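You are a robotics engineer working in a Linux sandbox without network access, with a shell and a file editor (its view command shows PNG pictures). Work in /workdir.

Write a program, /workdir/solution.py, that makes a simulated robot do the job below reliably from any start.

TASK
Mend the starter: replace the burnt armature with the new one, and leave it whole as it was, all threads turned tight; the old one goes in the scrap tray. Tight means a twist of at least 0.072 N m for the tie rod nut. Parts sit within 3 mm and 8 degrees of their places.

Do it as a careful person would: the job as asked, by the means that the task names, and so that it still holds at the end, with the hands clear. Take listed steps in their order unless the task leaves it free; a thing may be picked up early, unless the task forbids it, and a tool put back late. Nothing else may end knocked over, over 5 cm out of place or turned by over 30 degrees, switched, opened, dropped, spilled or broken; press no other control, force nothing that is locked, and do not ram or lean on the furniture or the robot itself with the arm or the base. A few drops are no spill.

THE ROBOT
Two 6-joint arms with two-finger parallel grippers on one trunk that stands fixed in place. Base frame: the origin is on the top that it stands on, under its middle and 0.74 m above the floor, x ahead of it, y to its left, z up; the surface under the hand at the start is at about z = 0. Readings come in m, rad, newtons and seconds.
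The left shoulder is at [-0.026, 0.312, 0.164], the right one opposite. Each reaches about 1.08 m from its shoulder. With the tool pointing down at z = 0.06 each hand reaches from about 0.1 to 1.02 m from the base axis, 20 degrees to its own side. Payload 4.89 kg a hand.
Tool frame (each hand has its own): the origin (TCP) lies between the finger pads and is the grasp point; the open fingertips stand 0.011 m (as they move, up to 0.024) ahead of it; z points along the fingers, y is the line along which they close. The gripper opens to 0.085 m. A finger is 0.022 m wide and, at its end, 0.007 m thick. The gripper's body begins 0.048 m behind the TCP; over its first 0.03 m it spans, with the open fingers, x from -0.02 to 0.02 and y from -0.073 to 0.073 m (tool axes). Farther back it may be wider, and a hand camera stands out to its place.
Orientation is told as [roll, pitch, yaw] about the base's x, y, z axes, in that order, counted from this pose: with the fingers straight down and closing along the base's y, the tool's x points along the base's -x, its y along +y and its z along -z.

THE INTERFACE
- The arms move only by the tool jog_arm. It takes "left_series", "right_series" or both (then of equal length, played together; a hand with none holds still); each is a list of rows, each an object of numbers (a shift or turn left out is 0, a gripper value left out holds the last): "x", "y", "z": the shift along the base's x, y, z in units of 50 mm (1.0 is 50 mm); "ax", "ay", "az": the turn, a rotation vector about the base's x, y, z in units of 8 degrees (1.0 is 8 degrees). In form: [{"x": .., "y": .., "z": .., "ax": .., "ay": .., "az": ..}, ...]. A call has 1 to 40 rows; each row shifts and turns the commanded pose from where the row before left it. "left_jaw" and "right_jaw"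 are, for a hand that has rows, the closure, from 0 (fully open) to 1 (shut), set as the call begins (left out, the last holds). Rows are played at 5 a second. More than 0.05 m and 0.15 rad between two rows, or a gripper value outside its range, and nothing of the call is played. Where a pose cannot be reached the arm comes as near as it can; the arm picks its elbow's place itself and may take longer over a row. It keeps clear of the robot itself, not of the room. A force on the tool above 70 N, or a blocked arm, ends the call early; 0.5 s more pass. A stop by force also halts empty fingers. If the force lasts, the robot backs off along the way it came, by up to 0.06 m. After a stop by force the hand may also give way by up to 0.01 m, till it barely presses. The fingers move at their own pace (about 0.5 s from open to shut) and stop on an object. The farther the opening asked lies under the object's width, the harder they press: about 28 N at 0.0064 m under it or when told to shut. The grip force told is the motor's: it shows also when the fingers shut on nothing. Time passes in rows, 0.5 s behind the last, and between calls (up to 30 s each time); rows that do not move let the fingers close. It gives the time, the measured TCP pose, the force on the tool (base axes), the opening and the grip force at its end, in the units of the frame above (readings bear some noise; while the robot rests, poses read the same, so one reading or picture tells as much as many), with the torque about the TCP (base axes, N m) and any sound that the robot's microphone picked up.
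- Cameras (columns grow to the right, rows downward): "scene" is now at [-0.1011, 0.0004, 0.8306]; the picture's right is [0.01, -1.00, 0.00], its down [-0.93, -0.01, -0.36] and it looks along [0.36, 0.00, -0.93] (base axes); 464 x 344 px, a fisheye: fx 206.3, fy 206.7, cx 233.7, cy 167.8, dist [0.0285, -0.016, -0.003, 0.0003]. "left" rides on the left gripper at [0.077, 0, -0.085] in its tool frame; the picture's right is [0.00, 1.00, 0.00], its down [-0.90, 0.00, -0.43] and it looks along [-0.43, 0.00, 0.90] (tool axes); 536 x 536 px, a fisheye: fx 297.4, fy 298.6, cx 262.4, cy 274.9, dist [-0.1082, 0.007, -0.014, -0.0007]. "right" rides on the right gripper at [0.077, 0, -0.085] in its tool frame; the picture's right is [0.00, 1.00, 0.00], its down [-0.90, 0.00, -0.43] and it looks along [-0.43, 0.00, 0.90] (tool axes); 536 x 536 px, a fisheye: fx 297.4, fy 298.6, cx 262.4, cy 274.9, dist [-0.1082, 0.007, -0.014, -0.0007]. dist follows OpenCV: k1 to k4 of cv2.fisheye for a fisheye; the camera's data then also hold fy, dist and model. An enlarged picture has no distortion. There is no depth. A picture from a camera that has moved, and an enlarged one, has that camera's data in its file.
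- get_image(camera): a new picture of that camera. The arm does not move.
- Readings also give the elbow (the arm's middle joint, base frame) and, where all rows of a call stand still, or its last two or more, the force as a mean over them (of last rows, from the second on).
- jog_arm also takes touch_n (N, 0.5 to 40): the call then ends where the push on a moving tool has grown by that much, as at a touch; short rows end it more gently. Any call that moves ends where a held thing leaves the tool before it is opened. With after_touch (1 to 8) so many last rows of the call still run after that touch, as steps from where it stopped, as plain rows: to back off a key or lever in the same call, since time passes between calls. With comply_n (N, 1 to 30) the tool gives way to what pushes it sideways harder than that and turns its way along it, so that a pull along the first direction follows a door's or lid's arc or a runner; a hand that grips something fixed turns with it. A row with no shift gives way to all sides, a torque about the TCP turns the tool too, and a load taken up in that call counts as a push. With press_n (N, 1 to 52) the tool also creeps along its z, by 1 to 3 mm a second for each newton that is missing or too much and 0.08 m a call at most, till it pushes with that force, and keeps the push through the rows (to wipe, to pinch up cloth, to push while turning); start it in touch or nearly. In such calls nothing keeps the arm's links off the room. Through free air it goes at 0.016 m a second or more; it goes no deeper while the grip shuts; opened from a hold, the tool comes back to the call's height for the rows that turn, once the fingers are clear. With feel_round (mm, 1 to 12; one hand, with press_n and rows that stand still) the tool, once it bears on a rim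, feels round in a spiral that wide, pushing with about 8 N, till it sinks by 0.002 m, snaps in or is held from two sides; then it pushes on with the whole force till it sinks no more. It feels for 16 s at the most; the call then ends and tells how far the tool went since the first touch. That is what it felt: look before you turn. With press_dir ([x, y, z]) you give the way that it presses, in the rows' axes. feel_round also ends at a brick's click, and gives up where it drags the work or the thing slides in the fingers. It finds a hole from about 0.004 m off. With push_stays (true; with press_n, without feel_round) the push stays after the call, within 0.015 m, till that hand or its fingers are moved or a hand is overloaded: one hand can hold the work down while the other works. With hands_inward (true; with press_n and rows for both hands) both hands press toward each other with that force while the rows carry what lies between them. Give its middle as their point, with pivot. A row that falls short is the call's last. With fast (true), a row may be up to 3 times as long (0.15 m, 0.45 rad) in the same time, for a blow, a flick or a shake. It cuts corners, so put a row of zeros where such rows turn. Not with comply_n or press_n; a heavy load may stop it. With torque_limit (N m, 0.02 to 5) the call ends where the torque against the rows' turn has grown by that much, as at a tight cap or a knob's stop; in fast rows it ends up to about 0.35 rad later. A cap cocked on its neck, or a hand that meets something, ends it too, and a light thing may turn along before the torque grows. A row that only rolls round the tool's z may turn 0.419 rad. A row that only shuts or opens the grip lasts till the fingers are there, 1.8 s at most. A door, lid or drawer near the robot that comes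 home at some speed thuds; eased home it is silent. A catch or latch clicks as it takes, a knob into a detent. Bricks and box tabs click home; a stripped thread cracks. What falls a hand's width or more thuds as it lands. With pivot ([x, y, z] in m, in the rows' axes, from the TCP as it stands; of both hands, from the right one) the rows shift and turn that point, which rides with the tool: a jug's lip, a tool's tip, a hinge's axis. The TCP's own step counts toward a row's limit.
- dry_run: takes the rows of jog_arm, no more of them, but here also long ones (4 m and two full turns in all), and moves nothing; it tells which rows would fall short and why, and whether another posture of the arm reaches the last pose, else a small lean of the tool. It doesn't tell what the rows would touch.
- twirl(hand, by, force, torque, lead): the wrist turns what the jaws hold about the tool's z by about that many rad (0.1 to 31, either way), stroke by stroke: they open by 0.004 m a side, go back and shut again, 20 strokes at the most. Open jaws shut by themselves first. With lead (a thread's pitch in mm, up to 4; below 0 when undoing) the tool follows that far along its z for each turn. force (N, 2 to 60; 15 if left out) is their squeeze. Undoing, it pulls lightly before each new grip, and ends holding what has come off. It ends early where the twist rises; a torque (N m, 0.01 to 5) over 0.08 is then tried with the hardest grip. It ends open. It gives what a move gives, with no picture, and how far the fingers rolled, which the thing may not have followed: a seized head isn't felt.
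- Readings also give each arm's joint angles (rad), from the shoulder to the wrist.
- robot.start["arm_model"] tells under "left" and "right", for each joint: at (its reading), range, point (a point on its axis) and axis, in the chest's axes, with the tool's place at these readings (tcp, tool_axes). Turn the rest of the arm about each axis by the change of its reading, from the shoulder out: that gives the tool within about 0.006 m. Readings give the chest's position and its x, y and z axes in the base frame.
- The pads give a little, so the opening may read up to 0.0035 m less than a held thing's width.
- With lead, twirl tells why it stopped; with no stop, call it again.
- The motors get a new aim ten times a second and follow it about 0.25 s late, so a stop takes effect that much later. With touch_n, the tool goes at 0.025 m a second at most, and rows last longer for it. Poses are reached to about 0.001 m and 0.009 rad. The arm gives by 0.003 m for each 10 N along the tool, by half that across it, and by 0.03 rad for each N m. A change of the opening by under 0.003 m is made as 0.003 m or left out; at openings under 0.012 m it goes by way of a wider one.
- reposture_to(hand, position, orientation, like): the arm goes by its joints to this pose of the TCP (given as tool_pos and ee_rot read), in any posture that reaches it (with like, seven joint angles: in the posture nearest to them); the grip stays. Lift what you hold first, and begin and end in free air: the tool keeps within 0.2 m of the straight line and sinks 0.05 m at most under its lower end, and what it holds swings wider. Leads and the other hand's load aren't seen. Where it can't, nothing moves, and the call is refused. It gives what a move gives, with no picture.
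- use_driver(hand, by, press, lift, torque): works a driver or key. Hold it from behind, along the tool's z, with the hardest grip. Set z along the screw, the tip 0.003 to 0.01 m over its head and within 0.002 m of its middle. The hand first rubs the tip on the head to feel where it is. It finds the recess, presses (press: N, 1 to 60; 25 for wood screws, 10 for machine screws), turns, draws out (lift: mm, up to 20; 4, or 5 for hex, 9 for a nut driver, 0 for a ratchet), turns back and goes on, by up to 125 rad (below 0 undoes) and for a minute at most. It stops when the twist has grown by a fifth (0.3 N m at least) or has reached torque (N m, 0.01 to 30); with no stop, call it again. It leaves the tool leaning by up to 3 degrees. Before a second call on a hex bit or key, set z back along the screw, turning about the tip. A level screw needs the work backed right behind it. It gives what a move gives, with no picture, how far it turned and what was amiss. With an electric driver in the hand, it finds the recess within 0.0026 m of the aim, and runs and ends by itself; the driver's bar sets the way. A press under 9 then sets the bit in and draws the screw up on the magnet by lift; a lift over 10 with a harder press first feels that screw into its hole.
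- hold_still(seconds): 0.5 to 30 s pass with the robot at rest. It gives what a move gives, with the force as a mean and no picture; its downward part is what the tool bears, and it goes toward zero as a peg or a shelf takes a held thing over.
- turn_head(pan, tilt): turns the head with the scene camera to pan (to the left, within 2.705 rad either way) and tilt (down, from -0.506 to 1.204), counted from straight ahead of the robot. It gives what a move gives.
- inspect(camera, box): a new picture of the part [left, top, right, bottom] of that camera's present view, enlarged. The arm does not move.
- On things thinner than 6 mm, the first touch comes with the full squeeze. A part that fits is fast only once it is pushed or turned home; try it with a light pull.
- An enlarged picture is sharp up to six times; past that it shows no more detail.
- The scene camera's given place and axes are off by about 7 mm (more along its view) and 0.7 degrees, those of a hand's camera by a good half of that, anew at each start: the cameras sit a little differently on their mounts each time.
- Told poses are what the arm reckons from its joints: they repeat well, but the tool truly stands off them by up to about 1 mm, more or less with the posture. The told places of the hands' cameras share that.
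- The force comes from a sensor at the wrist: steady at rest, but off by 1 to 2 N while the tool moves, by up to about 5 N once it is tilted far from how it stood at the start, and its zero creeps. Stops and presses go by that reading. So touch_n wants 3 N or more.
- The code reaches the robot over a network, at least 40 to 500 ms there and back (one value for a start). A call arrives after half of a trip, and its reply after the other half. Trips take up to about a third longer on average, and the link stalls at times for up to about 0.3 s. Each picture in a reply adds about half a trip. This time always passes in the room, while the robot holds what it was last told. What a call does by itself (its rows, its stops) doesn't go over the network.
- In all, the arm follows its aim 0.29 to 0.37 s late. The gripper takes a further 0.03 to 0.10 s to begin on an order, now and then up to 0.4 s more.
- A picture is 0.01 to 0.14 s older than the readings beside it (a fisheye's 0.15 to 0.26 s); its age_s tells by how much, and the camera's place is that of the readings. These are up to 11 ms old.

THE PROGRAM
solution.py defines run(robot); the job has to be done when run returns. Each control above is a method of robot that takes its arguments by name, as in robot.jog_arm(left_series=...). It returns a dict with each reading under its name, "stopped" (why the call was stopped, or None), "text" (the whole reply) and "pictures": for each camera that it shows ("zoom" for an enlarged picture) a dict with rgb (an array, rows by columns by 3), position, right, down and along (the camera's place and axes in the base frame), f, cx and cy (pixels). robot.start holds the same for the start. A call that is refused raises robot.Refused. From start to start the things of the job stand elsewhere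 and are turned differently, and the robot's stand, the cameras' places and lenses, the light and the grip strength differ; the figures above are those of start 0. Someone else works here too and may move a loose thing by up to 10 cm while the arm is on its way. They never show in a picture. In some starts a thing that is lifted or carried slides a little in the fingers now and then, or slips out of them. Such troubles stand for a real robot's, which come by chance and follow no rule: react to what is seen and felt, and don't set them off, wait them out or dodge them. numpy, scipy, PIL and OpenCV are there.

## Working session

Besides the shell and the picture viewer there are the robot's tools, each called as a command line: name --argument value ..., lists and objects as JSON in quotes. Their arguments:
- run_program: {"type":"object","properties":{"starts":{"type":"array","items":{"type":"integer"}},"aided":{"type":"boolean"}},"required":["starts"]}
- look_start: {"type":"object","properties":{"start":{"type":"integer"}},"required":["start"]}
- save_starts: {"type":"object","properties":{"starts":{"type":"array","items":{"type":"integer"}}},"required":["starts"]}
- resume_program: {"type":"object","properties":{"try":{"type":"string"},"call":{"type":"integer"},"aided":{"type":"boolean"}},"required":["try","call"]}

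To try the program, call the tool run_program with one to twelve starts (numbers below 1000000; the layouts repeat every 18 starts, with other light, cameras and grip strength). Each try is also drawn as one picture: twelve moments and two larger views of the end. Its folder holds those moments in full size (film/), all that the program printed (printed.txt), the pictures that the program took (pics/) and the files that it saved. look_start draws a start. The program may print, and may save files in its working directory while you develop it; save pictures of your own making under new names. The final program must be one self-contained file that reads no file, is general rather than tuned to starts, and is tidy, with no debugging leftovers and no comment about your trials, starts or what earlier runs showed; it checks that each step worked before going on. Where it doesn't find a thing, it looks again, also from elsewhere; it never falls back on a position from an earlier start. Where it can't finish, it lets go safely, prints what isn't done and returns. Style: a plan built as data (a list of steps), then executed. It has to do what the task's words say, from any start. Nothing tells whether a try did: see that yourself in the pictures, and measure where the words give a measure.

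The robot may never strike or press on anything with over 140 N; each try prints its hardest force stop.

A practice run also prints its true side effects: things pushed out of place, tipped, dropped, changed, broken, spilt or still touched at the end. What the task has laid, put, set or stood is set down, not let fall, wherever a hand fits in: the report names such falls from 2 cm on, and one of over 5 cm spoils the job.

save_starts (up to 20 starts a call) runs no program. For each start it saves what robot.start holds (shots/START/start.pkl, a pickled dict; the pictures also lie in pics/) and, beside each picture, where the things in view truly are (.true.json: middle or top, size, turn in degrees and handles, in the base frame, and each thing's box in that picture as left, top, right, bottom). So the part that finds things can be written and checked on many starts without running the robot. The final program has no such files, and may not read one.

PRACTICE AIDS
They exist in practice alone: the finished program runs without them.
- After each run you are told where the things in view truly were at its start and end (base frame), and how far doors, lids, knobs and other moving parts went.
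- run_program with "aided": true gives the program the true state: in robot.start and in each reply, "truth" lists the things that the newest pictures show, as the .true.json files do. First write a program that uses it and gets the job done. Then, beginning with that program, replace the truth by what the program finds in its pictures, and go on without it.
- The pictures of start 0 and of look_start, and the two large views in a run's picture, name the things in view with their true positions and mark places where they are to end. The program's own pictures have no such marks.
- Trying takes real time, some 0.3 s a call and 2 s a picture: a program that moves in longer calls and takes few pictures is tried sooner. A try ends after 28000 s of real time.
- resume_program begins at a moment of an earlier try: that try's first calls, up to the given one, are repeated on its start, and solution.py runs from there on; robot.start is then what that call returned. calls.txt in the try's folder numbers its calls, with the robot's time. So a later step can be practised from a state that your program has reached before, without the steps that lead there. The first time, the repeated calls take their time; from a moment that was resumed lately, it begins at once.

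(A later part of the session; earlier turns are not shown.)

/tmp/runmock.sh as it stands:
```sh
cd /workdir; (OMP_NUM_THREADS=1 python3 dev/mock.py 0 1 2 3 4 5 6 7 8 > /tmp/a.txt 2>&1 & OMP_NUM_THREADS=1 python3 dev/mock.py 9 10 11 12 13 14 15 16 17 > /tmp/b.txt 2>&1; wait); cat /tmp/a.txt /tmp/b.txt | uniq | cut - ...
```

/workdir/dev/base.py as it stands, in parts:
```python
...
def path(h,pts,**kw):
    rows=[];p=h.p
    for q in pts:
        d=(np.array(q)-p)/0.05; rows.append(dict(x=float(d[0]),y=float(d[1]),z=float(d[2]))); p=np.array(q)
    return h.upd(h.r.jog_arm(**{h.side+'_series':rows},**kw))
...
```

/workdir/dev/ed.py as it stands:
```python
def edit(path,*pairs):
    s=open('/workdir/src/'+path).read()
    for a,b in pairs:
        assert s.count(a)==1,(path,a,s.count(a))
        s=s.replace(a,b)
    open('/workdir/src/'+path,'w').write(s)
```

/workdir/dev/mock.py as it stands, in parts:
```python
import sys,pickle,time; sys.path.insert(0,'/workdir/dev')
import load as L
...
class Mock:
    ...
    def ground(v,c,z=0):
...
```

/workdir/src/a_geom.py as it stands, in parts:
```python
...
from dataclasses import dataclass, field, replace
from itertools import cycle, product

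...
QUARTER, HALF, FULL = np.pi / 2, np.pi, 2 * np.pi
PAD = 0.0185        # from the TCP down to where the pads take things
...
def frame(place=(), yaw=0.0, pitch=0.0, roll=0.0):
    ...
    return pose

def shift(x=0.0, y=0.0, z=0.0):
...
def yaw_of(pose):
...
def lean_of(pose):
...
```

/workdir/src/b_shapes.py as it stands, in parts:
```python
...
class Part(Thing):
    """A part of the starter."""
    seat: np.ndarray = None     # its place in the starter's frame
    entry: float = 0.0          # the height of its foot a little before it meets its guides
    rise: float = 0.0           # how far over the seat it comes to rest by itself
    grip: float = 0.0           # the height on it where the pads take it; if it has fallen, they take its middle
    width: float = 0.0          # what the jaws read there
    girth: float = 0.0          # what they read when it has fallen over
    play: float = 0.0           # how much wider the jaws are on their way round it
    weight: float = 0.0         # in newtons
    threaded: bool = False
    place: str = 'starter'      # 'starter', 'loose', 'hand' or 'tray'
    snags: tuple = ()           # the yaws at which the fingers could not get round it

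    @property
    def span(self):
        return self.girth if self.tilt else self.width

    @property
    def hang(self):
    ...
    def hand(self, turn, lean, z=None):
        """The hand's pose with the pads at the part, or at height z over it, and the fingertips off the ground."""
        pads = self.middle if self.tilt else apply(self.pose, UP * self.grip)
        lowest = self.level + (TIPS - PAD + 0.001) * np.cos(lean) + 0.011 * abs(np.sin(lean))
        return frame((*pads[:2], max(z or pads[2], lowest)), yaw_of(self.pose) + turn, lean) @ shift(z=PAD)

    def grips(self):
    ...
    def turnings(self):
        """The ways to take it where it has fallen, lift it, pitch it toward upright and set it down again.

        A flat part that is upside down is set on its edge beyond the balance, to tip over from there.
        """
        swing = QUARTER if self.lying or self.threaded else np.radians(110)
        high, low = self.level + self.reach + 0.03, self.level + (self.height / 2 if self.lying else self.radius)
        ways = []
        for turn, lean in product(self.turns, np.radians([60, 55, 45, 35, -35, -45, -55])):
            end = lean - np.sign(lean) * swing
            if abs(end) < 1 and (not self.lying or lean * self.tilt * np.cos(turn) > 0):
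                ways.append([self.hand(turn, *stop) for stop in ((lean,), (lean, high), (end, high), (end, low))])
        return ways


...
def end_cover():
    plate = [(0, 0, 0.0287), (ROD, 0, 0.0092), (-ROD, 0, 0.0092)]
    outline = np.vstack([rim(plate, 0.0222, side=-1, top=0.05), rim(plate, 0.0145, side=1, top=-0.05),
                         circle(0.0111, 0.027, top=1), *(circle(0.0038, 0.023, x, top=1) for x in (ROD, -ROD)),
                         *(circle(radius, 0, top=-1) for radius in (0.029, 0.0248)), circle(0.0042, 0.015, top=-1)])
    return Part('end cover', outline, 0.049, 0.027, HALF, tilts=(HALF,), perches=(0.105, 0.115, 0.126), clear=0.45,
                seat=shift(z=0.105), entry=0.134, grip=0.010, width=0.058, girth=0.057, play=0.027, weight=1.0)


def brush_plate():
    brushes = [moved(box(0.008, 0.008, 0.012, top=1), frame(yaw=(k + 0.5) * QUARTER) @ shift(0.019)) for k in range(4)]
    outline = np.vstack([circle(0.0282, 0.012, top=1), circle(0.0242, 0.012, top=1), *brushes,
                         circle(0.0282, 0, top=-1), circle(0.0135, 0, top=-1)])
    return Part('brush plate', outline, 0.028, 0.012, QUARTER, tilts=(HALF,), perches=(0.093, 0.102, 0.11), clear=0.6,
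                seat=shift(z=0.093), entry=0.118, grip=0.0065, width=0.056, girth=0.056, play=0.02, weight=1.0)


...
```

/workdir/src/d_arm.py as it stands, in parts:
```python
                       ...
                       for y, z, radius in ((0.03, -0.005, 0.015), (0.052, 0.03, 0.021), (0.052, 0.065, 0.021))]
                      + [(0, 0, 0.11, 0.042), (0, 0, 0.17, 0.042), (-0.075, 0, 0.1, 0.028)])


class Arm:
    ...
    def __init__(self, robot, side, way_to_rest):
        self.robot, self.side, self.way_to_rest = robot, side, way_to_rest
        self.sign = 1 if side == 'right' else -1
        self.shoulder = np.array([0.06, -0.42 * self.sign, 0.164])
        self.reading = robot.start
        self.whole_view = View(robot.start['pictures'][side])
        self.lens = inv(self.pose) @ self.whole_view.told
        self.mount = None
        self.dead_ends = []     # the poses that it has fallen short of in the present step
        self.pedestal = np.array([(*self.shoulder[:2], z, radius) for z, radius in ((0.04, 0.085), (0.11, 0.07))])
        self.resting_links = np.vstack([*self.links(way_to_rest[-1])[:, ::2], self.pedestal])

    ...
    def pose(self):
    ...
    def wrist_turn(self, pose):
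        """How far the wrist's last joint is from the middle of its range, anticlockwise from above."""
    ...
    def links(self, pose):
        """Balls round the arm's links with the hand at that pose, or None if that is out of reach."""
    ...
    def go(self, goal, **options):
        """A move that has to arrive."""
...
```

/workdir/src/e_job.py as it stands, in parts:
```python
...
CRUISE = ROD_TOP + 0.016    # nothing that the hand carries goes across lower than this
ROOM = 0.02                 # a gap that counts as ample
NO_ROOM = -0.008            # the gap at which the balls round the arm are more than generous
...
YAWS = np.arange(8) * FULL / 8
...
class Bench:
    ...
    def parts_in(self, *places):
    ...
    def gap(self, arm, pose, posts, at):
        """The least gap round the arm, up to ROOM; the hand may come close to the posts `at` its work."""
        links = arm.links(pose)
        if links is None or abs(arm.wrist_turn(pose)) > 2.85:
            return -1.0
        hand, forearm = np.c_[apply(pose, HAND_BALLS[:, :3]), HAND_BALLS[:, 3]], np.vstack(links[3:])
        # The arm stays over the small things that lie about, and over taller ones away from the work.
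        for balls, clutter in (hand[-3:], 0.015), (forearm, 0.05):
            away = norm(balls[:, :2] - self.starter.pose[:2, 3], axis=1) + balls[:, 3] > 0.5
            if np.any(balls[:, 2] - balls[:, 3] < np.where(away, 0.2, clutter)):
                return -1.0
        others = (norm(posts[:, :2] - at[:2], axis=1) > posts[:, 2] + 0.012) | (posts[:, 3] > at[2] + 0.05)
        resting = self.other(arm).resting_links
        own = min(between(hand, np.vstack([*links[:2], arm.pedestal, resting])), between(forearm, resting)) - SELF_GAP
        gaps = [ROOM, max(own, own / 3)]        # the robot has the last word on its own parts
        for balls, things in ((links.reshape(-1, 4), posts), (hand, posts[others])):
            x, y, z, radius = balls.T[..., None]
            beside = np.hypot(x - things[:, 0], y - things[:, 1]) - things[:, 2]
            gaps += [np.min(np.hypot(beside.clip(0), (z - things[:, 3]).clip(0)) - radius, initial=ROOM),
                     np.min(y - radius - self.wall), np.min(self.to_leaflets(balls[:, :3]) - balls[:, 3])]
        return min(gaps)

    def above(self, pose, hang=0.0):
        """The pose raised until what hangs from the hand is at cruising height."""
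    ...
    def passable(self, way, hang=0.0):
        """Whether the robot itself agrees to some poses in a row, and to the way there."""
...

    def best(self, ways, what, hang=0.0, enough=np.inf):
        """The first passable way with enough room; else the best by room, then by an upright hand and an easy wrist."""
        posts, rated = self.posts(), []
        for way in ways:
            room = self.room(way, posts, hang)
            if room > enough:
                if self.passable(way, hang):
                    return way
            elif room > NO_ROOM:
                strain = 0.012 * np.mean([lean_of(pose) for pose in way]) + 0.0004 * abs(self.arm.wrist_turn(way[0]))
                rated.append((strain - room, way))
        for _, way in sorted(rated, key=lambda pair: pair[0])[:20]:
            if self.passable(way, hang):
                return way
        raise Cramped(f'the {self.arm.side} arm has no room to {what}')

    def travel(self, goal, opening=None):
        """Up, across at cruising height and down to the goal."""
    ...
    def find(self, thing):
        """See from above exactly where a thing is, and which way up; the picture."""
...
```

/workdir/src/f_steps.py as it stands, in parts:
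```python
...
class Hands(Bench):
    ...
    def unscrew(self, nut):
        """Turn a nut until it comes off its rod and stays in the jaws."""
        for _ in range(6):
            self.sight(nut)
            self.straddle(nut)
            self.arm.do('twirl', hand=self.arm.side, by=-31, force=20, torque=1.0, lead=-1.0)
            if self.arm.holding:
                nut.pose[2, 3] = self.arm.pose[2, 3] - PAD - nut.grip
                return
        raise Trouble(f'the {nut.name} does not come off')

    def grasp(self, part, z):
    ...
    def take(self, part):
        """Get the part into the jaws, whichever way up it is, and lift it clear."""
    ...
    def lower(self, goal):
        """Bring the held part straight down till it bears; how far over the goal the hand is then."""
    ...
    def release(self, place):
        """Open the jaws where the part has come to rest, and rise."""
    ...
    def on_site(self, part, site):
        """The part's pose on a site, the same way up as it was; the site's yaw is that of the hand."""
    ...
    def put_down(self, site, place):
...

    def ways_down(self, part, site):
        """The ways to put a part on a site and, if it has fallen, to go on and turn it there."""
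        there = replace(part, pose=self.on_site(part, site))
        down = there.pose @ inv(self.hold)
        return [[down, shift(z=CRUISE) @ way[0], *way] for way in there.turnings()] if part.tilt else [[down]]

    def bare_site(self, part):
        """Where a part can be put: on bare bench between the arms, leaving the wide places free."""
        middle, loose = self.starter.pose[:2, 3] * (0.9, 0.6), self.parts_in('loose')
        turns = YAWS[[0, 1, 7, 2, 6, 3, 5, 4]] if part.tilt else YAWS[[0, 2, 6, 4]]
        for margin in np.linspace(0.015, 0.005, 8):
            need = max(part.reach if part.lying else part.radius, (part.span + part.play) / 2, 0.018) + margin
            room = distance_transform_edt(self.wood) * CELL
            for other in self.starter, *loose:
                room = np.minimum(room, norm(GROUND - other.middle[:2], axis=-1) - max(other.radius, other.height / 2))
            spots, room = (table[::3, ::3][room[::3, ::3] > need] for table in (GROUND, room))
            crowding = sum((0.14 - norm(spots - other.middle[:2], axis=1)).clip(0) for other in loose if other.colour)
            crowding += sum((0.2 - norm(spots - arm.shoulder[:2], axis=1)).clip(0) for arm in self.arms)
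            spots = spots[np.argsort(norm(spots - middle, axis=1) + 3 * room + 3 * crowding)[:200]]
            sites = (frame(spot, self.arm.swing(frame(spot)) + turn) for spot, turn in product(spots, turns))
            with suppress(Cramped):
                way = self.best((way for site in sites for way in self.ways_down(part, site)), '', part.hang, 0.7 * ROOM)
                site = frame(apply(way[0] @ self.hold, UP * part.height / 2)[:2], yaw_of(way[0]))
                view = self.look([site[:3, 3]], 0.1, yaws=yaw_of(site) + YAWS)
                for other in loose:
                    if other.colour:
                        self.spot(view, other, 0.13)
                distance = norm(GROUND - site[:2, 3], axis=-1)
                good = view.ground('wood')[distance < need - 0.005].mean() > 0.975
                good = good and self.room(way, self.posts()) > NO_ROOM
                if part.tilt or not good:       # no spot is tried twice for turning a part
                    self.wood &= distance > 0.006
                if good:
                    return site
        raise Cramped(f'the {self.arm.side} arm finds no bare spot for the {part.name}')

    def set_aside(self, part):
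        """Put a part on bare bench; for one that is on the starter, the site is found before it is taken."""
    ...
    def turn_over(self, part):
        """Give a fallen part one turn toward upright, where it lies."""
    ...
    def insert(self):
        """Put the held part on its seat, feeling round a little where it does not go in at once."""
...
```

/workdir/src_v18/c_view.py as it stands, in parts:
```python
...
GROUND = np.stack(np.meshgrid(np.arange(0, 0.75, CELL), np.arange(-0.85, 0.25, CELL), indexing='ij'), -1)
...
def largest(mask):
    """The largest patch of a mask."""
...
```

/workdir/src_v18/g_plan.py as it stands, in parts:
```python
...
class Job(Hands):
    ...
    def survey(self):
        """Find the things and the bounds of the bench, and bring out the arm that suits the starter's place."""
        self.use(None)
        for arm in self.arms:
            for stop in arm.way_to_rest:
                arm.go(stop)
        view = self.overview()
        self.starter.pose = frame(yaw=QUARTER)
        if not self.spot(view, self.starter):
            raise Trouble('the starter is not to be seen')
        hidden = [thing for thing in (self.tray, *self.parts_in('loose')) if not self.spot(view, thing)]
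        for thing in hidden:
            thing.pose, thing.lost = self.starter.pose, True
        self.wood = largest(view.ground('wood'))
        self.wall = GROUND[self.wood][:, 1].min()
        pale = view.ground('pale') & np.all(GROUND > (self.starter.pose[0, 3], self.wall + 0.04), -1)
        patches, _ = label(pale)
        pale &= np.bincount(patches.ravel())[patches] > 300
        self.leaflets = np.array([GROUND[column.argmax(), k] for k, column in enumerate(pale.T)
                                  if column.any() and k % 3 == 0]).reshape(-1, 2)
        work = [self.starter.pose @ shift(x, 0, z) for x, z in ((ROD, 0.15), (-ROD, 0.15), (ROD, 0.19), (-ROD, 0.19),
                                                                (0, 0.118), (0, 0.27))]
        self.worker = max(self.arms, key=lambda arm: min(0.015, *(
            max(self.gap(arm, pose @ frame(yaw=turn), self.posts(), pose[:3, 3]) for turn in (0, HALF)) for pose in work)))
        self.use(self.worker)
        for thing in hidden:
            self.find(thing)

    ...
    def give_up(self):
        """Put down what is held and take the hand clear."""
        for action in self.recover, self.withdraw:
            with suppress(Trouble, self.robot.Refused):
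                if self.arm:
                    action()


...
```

```bash
cd /workdir && cat > /tmp/e1.py <<'EOF'
import sys
sys.path.insert(0,'/workdir/dev'); from ed import edit
edit('a_geom.py',("from itertools import cycle, product","from itertools import cycle, islice, product"))
edit('d_arm.py',
("""                      + [(0, 0, 0.11, 0.042), (0, 0, 0.17, 0.042), (-0.075, 0, 0.1, 0.028)])
""","""                      + [(0, 0, 0.11, 0.042), (0, 0, 0.17, 0.042), (-0.075, 0, 0.1, 0.028)])
TRUNK_BALLS = np.array([(-0.1, 0, z, 0.048) for z in np.linspace(0.05, 0.65, 13)])
"""),
("self.resting_links = np.vstack([*self.links(way_to_rest[-1])[:, ::2], self.pedestal])",
 "self.resting_links = np.vstack([*self.links(way_to_rest[-1])[:, ::2], self.pedestal, TRUNK_BALLS])"))
edit('e_job.py',
("""        gaps = [ROOM, max(own, own / 3)]        # the robot has the last word on its own parts
""","""        gaps = [ROOM, own]
"""),
('''    def best(self, ways, what, hang=0.0, enough=np.inf):
        """The first passable way with enough room; else the best by room, then by an upright hand and an easy wrist."""
        posts, rated = self.posts(), []
        for way in ways:
            room = self.room(way, posts, hang)
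            if room > enough:
                if self.passable(way, hang):
                    return way
            elif room > NO_ROOM:
                strain = 0.012 * np.mean([lean_of(pose) for pose in way]) + 0.0004 * abs(self.arm.wrist_turn(way[0]))
                rated.append((strain - room, way))
        for _, way in sorted(rated, key=lambda pair: pair[0])[:20]:
            if self.passable(way, hang):
''','''    def ranked(self, ways, hang, enough):
        """The ways with enough room as they come; then the others by room, an upright hand and an easy wrist."""
        posts, rated = self.posts(), []
        for way in ways:
            room = self.room(way, posts, hang)
            if room > enough:
                yield way
            elif room > NO_ROOM:
                strain = 0.012 * np.mean([lean_of(pose) for pose in way]) + 0.0004 * abs(self.arm.wrist_turn(way[0]))
                rated.append((strain - room, way))
        yield from (way for _, way in sorted(rated, key=lambda pair: pair[0]))

    def best(self, ways, what, hang=0.0, enough=np.inf):
        """The best of the ways that is passable."""
        for way in islice(self.ranked(ways, hang, enough), 30):
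            if self.passable(way, hang):
'''))
edit('g_plan.py',
("""        self.wood = largest(view.ground('wood'))
        self.wall = GROUND[self.wood][:, 1].min()
        pale = view.ground('pale') & np.all(GROUND > (self.starter.pose[0, 3], self.wall + 0.04), -1)
""","""        wood = largest(view.ground('wood'))
        self.wall = GROUND[wood][:, 1].min() + 0.015
        self.wood = wood & (GROUND[..., 1] > self.wall + 0.18)      # nearer the wall the hand has no room
        pale = view.ground('pale') & np.all(GROUND > (self.starter.pose[0, 3], self.wall + 0.025), -1)
"""),
('''        for action in self.recover, self.withdraw:
''','''        for action in self.recover, self.put_back, self.withdraw:
'''))
edit('f_steps.py',
('''    def ways_down(self, part, site):
        """The ways to put a part on a site and, if it has fallen, to go on and turn it there."""
        there = replace(part, pose=self.on_site(part, site))
        down = there.pose @ inv(self.hold)
        return [[down, shift(z=CRUISE) @ way[0], *way] for way in there.turnings()] if part.tilt else [[down]]

    def bare_site(self, part):
        """Where a part can be put: on bare bench between the arms, leaving the wide places free."""
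        middle, loose = self.starter.pose[:2, 3] * (0.9, 0.6), self.parts_in('loose')
        turns = YAWS[[0, 1, 7, 2, 6, 3, 5, 4]] if part.tilt else YAWS[[0, 2, 6, 4]]
''','''    def put_back(self):
        """Lower a part that is still held where it was taken, till it bears, and let go."""
        if self.held:
            start = self.held.pose @ inv(self.hold)
            self.travel(self.above(start))
            self.lower(start)
            self.release('loose')

    def ways_down(self, part, site, turning):
        """The ways to put a part on a site and, if it is for turning, to go on and do that there."""
        there = replace(part, pose=self.on_site(part, site))
        down = there.pose @ inv(self.hold)
        return [[down, shift(z=CRUISE) @ way[0], *way] for way in there.turnings()] if turning else [[down]]

    def bare_site(self, part, cramped=()):
        """Where a part can be put: on bare bench between the arms, leaving the wide places free.

        Given the places that were too cramped for turning it, a site elsewhere that has room for that.
        """
        middle, loose = self.starter.pose[:2, 3] * (0.9, 0.6), self.parts_in('loose')
        turns = YAWS[[0, 1, 7, 2, 6, 3, 5, 4]] if cramped else YAWS[[0, 2, 6, 4]]
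'''),
('''            spots, room = (table[::3, ::3][room[::3, ::3] > need] for table in (GROUND, room))
''','''            for place in cramped:
                room[norm(GROUND - place, axis=-1) < 0.025] = 0
            spots, room = (table[::3, ::3][room[::3, ::3] > need] for table in (GROUND, room))
'''),
('''                way = self.best((way for site in sites for way in self.ways_down(part, site)), '', part.hang, 0.7 * ROOM)
''','''                ways = (way for site in sites for way in self.ways_down(part, site, bool(cramped)))
                way = self.best(ways, '', part.hang, 0.7 * ROOM)
'''),
('''                good = view.ground('wood')[distance < need - 0.005].mean() > 0.975
                good = good and self.room(way, self.posts()) > NO_ROOM
                if part.tilt or not good:       # no spot is tried twice for turning a part
                    self.wood &= distance > 0.006
                if good:
                    return site
''','''                bare = view.ground('wood')[distance < need - 0.005].mean() > 0.975
                if bare and self.room(way, self.posts()) > NO_ROOM:
                    return site
                self.wood &= distance > 0.006
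'''),
('''        for _ in range(6):
            self.find(part)
            if not part.tilt:
                return
            try:
                self.turn_over(part)
            except Cramped:
                self.set_aside(part)
''','''        cramped = []
        for _ in range(6):
            self.find(part)
            if not part.tilt:
                return
            try:
                self.turn_over(part)
            except Cramped:
                cramped.append(part.middle[:2])
                self.take(part)
                self.put_down(self.bare_site(part, cramped), 'loose')
'''))
edit('b_shapes.py',
('''    weight: float = 0.0         # in newtons
''','''    weight: float = 0.0         # in newtons
    swing: float = QUARTER      # the pitch that it is given at a time when it has fallen
'''),
('''        return frame((*pads[:2], max(z or pads[2], lowest)), yaw_of(self.pose) + turn, lean) @ shift(z=PAD)
''','''        drawn_back = 0.013 * (self.span / 0.085) ** 2       # the fingertips, by jaws that wide
        at = frame((*pads[:2], max(z or pads[2], lowest)), yaw_of(self.pose) + turn)
        return at @ frame([-drawn_back * np.sin(lean)], pitch=lean) @ shift(z=PAD)
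'''),
('''        swing = QUARTER if self.lying or self.threaded else np.radians(110)
''',''),
('''np.radians([60, 55, 45, 35, -35, -45, -55])):
            end = lean - np.sign(lean) * swing
''','''np.radians([60, 55, 50, 45, 35, -35, -45, -50, -55])):
            end = lean - np.sign(lean) * self.swing
'''),
('''                seat=shift(z=0.105), entry=0.134, grip=0.010, width=0.058, girth=0.057, play=0.027, weight=1.0)''',
 '''                seat=shift(z=0.105), entry=0.134, grip=0.010, width=0.058, girth=0.057, play=0.027, weight=1.0,
                swing=np.radians(100))'''),
('''                seat=shift(z=0.093), entry=0.118, grip=0.0065, width=0.056, girth=0.056, play=0.02, weight=1.0)''',
 '''                seat=shift(z=0.093), entry=0.118, grip=0.0065, width=0.056, girth=0.056, play=0.02, weight=1.0,
                swing=np.radians(110))'''))
EOF
python3 /tmp/e1.py && bash build.sh && sed -n 1,80p dev/mock.py
```

```text
1538 solution.py
import sys,pickle,time; sys.path.insert(0,'/workdir/dev')
import load as L
from load import *
def things(k):
    T={}
    for f in glob.glob(f'/workdir/shots/{k}/pics/*.true.json'):
        for t in json.load(open(f))['things']: T.setdefault(t['name'],t)
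    return T
class Mock:
    class Refused(Exception): pass
    def __init__(s,k,moveA=(0,0),moveT=(0,0)):
        s.start=pickle.load(open(f'/workdir/shots/{k}/start.pkl','rb')); s.r=dict(s.start); s.t=0; s.k=k
        T=things(k); s.T=T; S=SS[k]
        s.S=frame(S,-QUARTER)
        t=T.get('scrap tray'); s.tray=frame(np.add(t['centre'][:2],moveT),np.radians(t['yaw'])) if t else frame((S[0]+.05,S[1]-.18),QUARTER)
        a=T.get('new armature'); s.miss=[n for n in('scrap tray','new armature','starter motor leaflet') if n not in T]
        if a is None: a=dict(centre=[S[0]-.1,S[1]+.05,.054],tilt=0)
        c=np.add(a['centre'],(*moveA,0))
        s.A=frame((*c[:2],c[2]-.054)) if a['tilt']<45 else frame(c,HALF,QUARTER)@shift(z=-.054)
        s.pose={sd:frame(s.start[sd+'_tool_pos']) for sd in('left','right')}; s.log=[]; s.target=nut('x',0)
    def reply(s,st=None):
        for sd,p in s.pose.items():
            s.r[sd+'_tool_pos']=p[:3,3].copy(); s.r[sd+'_ee_rot']=Rotation.from_matrix(p[:3,:3]).as_euler('xyz')
        s.r['stopped']=st; s.t+=.8; return dict(s.r)
    def jog_arm(s,touch_n=None,**k):
        sd='left' if 'left_series' in k else 'right'; j=s.job; rows=k[sd+'_series']; assert 1<=len(rows)<=40
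        if sd+'_jaw' in k:
            w=(1-k[sd+'_jaw'])*.085; assert 0<=k[sd+'_jaw']<=1
            if w<s.target.span and not any(rows): s.r[sd+'_grip_width']=s.target.span; s.r[sd+'_gripper_force']=28
            else: s.r[sd+'_grip_width']=w; s.r[sd+'_gripper_force']=0; s.r[sd+'_moment']=[0,0,0]
        for r in rows:
            d=np.array([r.get(a,0) for a in 'xyz'])*.05; w=np.array([r.get('a'+a,0) for a in 'xyz'])*np.radians(8)
            assert norm(d)<=.05 and norm(w)<=.15,(d,w)
            p=s.pose[sd].copy(); p[:3,3]+=d; p[:3,:3]=Rotation.from_rotvec(w).as_matrix()@p[:3,:3]; s.t+=max(.2,norm(d)/.025 if touch_n else 0)
            if w[2]<-.05 and s.r[sd+'_gripper_force']>5: s.r[sd+'_moment']=[0,0,s.r[sd+'_moment'][2]+.03]
            if touch_n and touch_n<15 and j.held and d[2]<0:
                f=p@j.hold; h=j.held
                if lean_of(f)>.4 and s.step[0]=='scrap' and not h.tilt: f=p@shift(z=-PAD); f=frame(f[:3,3]-(0,0,.086))
                elif lean_of(f)>.4 or h.tilt: q=replace(h,pose=f); f=frame((*q.middle[:2],min(q.level,apply(p,[[.011,0,-TIPS],[-.011,0,-TIPS]])[:,2].min())))
                sup=h.seat[2,3]+h.rise if apart(f,j.starter.pose@h.seat)<.004 else 0.004 if apart(f,s.tray)<.08 else 0
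                if f[2,3]<sup: return s.reply('touch')
            s.pose[sd]=p
            arm=[a for a in j.arms if a.side==sd][0]
            if j.wall is not None and j.leaflets is not None and p[2,3]<.39:
                g=j.gap(arm,p,j.posts(),p[:3,3]-.02*p[:3,2])
                if g<0.002: s.log.append((s.step,sd,round(g,3),p[:3,3].round(3)))
        return s.reply()
    def dry_run(s,**k):
        rows=list(k.values())[0]; assert len(rows)<=40,len(rows)
        assert sum(norm([r[a] for a in 'xyz']) for r in rows)*.05<4 and sum(norm([r['a'+a] for a in 'xyz']) for r in rows)*8<720
        s.t+=.3; return {'text':'ok'}
    def hold_still(s,seconds): s.t+=seconds-.5; return s.reply()
    def turn_head(s,**k): return s.reply()
    def twirl(s,hand,by,**k):
        s.t+=200
        if by<0: s.r[hand+'_grip_width']=.012; s.r[hand+'_gripper_force']=20
        return s.reply('x')
    def get_image(s,camera): return {'pictures':{'scene':s.start['pictures']['scene']}}
    def inspect(s,camera,box):
        assert 0<=box[0]<box[2]<=535 and 0<=box[1]<box[3]<=535,box
        return {'pictures':{'zoom':s.start['pictures'][camera]}}
G0=View.ground
def rect(c,size,yaw): return np.all(abs((GROUND-c[:2])@frame(yaw=np.radians(yaw))[:2,:2])<np.array(size[:2])/2,-1)
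def trial(k,upset=None,seed=0,**kw):
    rng=np.random.default_rng(seed*100+k)
    m=Mock(k,**kw); j=m.job=Job(m); S=SS[k]; m.r['left_moment']=m.r['right_moment']=[0,0,0]; true={'new armature':m.A}
    def search(view,outline,poses,*a):
        if outline is j.starter.outline: return m.S@frame(yaw=HALF),.6
        if outline is j.tray.outline: return m.tray,.6
        p=[p for p in j.parts.values() if p.outline is outline or p.profile is outline][0]; m.target=p
        if p.place=='starter': return j.starter.pose@p.seat,.6
        return true[p.name],.6
    def patch(v,c,z,al): return {'blue':m.S[:2,3],'red':m.tray[:2,3],'copper':apply(true['new armature'],UP*.054)[:2] if j.parts['new armature'].place=='loose' else None}[c]
    lf=m.T.get('starter motor leaflet') or dict(centre=[S[0]+.29,S[1]-.03,0],size=[.42,.193],yaw=90)
    ov=[f for f in sorted(glob.glob('/workdir/runs/*/pics/007_zoom.png')) if int(f.split('/')[3].split('start')[1])%18==k and int(f.split('/')[3][:3]) in (10,12,*range(16,999))][::-1]
    def ground(v,c,z=0):
        if ov and c in('wood','pale'): return G0(View(pic(ov[0])),c) if m.step==('survey',) else np.ones(GROUND.shape[:2],bool)
        leaf=rect(lf['centre'],lf['size'],lf['yaw'])
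        if c=='pale': return leaf
        if c=='red': return leaf&False
```

```bash
cd /workdir && sed -n 80,140p dev/mock.py; time bash /tmp/runmock.sh
```

```text
        if c=='red': return leaf&False
        return ~(leaf|rect(m.tray[:3,3],(.17,.15),np.degrees(yaw_of(m.tray)))|rect(m.S[:3,3],(.128,.104),90)|rect(m.S[:3,3]+(.04,-.05,0),(.12,.1),90)|rect(m.S[:3,3]+(.085,.195,0),(.128,.062),90)|(GROUND[...,1]>S[1]+.31)|(GROUND[...,1]<S[1]-.33)|(norm(GROUND-(.06,-.42),axis=-1)<.13)|(GROUND[...,0]<.06))
    L.search=search; L.refine=lambda v,o,p,*a,**k:p; View.patch=patch; View.ground=ground
    g=j.choose
    def choose(p,w): m.target=p; r=g(p,w); m.leans.append(round(np.degrees(lean_of(r[0])))); return r
    j.choose=choose; m.leans=[]; j.check_hold=lambda:None; j.starter_has_moved=lambda:False; m.ev=[]
    rel=j.release
    def release(pl):
        p=j.held; f=j.arm.pose@j.hold; t=p.tilt; rel(pl)
        if p.period>=QUARTER and p.lying: p.pose=p.resting(p.middle[:2],yaw_of(p.pose))
        if p.lying and p.tilt<0: p.pose=p.resting(p.middle[:2],yaw_of(p.pose)+HALF,QUARTER)
        true[p.name]=p.pose
        if t: m.ev.append(p.name[:3]+('T' if abs(t)!=abs(p.tilt) else 'M')+j.arm.side[0])
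    j.release=release
    bst=j.best
    def best(ways,what,*a,**k):
        w=bst(ways,what,*a,**k)
        if 'tray' in what: m.trayinfo='tray room %.1f lean %.0f-%.0f'%(1e3*j.room(w,j.posts()),np.degrees(lean_of(w[0])),np.degrees(lean_of(w[-1])))
        return w
    j.best=best; m.trayinfo=''
    def calibrate(): j.arm.mount=np.zeros(6); j.starter.lost=False; j.look(j.starter.points,.06,level=.27)
    j.calibrate=calibrate
    t0=time.time(); ok=True; spots=[]
    for step,*names in PLAN:
        m.step=(step,*names)
        if upset and step in('fit','run_down') and not (names[0]=='new armature' and m.A[2,3]>.003):
            p=j.parts[names[0]]; q=replace(p,pose=true[p.name]); true[p.name]=p.resting(q.middle[:2]+rng.normal(0,.005,2),rng.uniform(-3,3),p.tilts[-1]); p.lost=True
        if not j.carry_out(step,[j.parts[n] for n in names]): ok=False; break
        if step=='remove': spots.append(tuple((j.parts[names[0]].pose[:2,3]-S).round(2).tolist()))
    worst={}
    for st,sd,gg,p in m.log:
        if st not in worst or gg<worst[st][1]: worst[st]=(sd,gg,p)
    print(k,'OK' if ok else f'FAIL {m.step}',j.worker.side,'real' if ov else 'synth','sim %.0f cpu %.0f'%(m.t,time.time()-t0),'lean',max(m.leans,default=0),m.trayinfo,' '.join(m.ev) if upset else spots,m.miss or '',worst or '',flush=True)
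if __name__=='__main__':
    for k in (map(int,sys.argv[1:]) if sys.argv[1:] else range(18)): trial(k,os.environ.get('UPSET'),int(os.environ.get('UPSET',0)))
0 OK left real sim 1508 cpu 18 lean 0 tray room 20.0 lean 30-0 [(-0.03, 0.11), (-0.07, 0.13), (-0.01, 0.18), (-0.13, 0.12)]  
1 OK left real sim 1487 cpu 18 lean 0 tray room 20.0 lean 30-0 [(-0.03, 0.11), (-0.05, 0.14), (-0.12, 0.13), (-0.04, 0.2)]  
2 OK left real sim 1486 cpu 18 lean 0 tray room 20.0 lean 30-0 [(-0.03, 0.11), (-0.07, 0.13), (-0.01, 0.18), (-0.1, 0.07)]  
3 OK left real sim 1479 cpu 16 lean 0 tray room 20.0 lean 30-0 [(0.08, 0.09), (-0.1, 0.03), (-0.17, 0.05), (-0.21, 0.14)]  
4 OK left real sim 1607 cpu 16 lean 0 tray room 17.7 lean 42-24 [(-0.05, 0.1), (-0.08, 0.14), (-0.08, 0.21), (-0.17, 0.17)]  
5 OK right real sim 1526 cpu 18 lean 10 tray room 20.0 lean 30-0 [(-0.03, 0.1), (-0.03, 0.15), (-0.03, 0.22), (-0.09, 0.14)] ['starter motor leaflet'] 
6 OK left real sim 1495 cpu 19 lean 0 tray room 20.0 lean 30-0 [(0.06, 0.08), (-0.1, -0.01), (-0.18, -0.0), (-0.02, 0.25)]  
7 OK left real sim 1484 cpu 17 lean 0 tray room 20.0 lean 30-0 [(-0.02, 0.11), (-0.05, 0.13), (-0.05, 0.2), (-0.14, 0.14)]  
8 OK left real sim 1553 cpu 17 lean 35 tray room 20.0 lean 30-0 [(-0.1, 0.02), (-0.14, 0.05), (-0.16, 0.12), (0.11, 0.08)]  {('fit', 'new armature'): ('left', np.float64(-0.014), array([ 0.35, -0.14,  0.06]))}
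9 OK left real sim 1477 cpu 18 lean 0 tray room 20.0 lean 30-0 [(-0.03, 0.11), (-0.05, 0.14), (-0.11, 0.08), (-0.04, 0.2)] ['scrap tray'] 
10 OK left real sim 1637 cpu 17 lean 0 tray room 20.0 lean 42-24 [(0.03, 0.26), (-0.02, 0.26), (-0.09, 0.23), (-0.12, 0.14)]  
11 OK left real sim 1644 cpu 16 lean 0 tray room 11.5 lean 42-24 [(-0.0, 0.11), (0.02, 0.15), (-0.09, 0.11), (0.13, 0.08)]  
12 OK left real sim 1483 cpu 17 lean 10 tray room 20.0 lean 30-0 [(0.01, 0.11), (-0.02, 0.14), (-0.02, 0.21), (0.13, 0.05)]  
13 OK left real sim 1500 cpu 18 lean 0 tray room 20.0 lean 30-0 [(-0.1, 0.02), (-0.13, 0.06), (-0.14, 0.13), (-0.1, 0.23)]  
14 OK left real sim 1502 cpu 18 lean 0 tray room 20.0 lean 30-0 [(0.02, 0.11), (-0.01, 0.14), (-0.08, 0.17), (-0.02, 0.25)]  
15 OK left real sim 1599 cpu 17 lean 10 tray room 20.0 lean 30-12 [(-0.03, 0.11), (-0.03, 0.16), (-0.1, 0.15), (-0.02, 0.22)]  
16 OK right real sim 1532 cpu 18 lean 0 tray room 20.0 lean 30-0 [(-0.04, 0.27), (-0.08, 0.25), (-0.17, 0.26), (0.02, 0.25)] ['starter motor leaflet'] 
17 OK left real sim 1483 cpu 18 lean 30 tray room 20.0 lean 30-0 [(-0.03, 0.11), (0.01, 0.13), (-0.1, 0.12), (-0.04, 0.2)]  
real	2m38.632s
user	5m13.920s
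sys	0m0.556s
```

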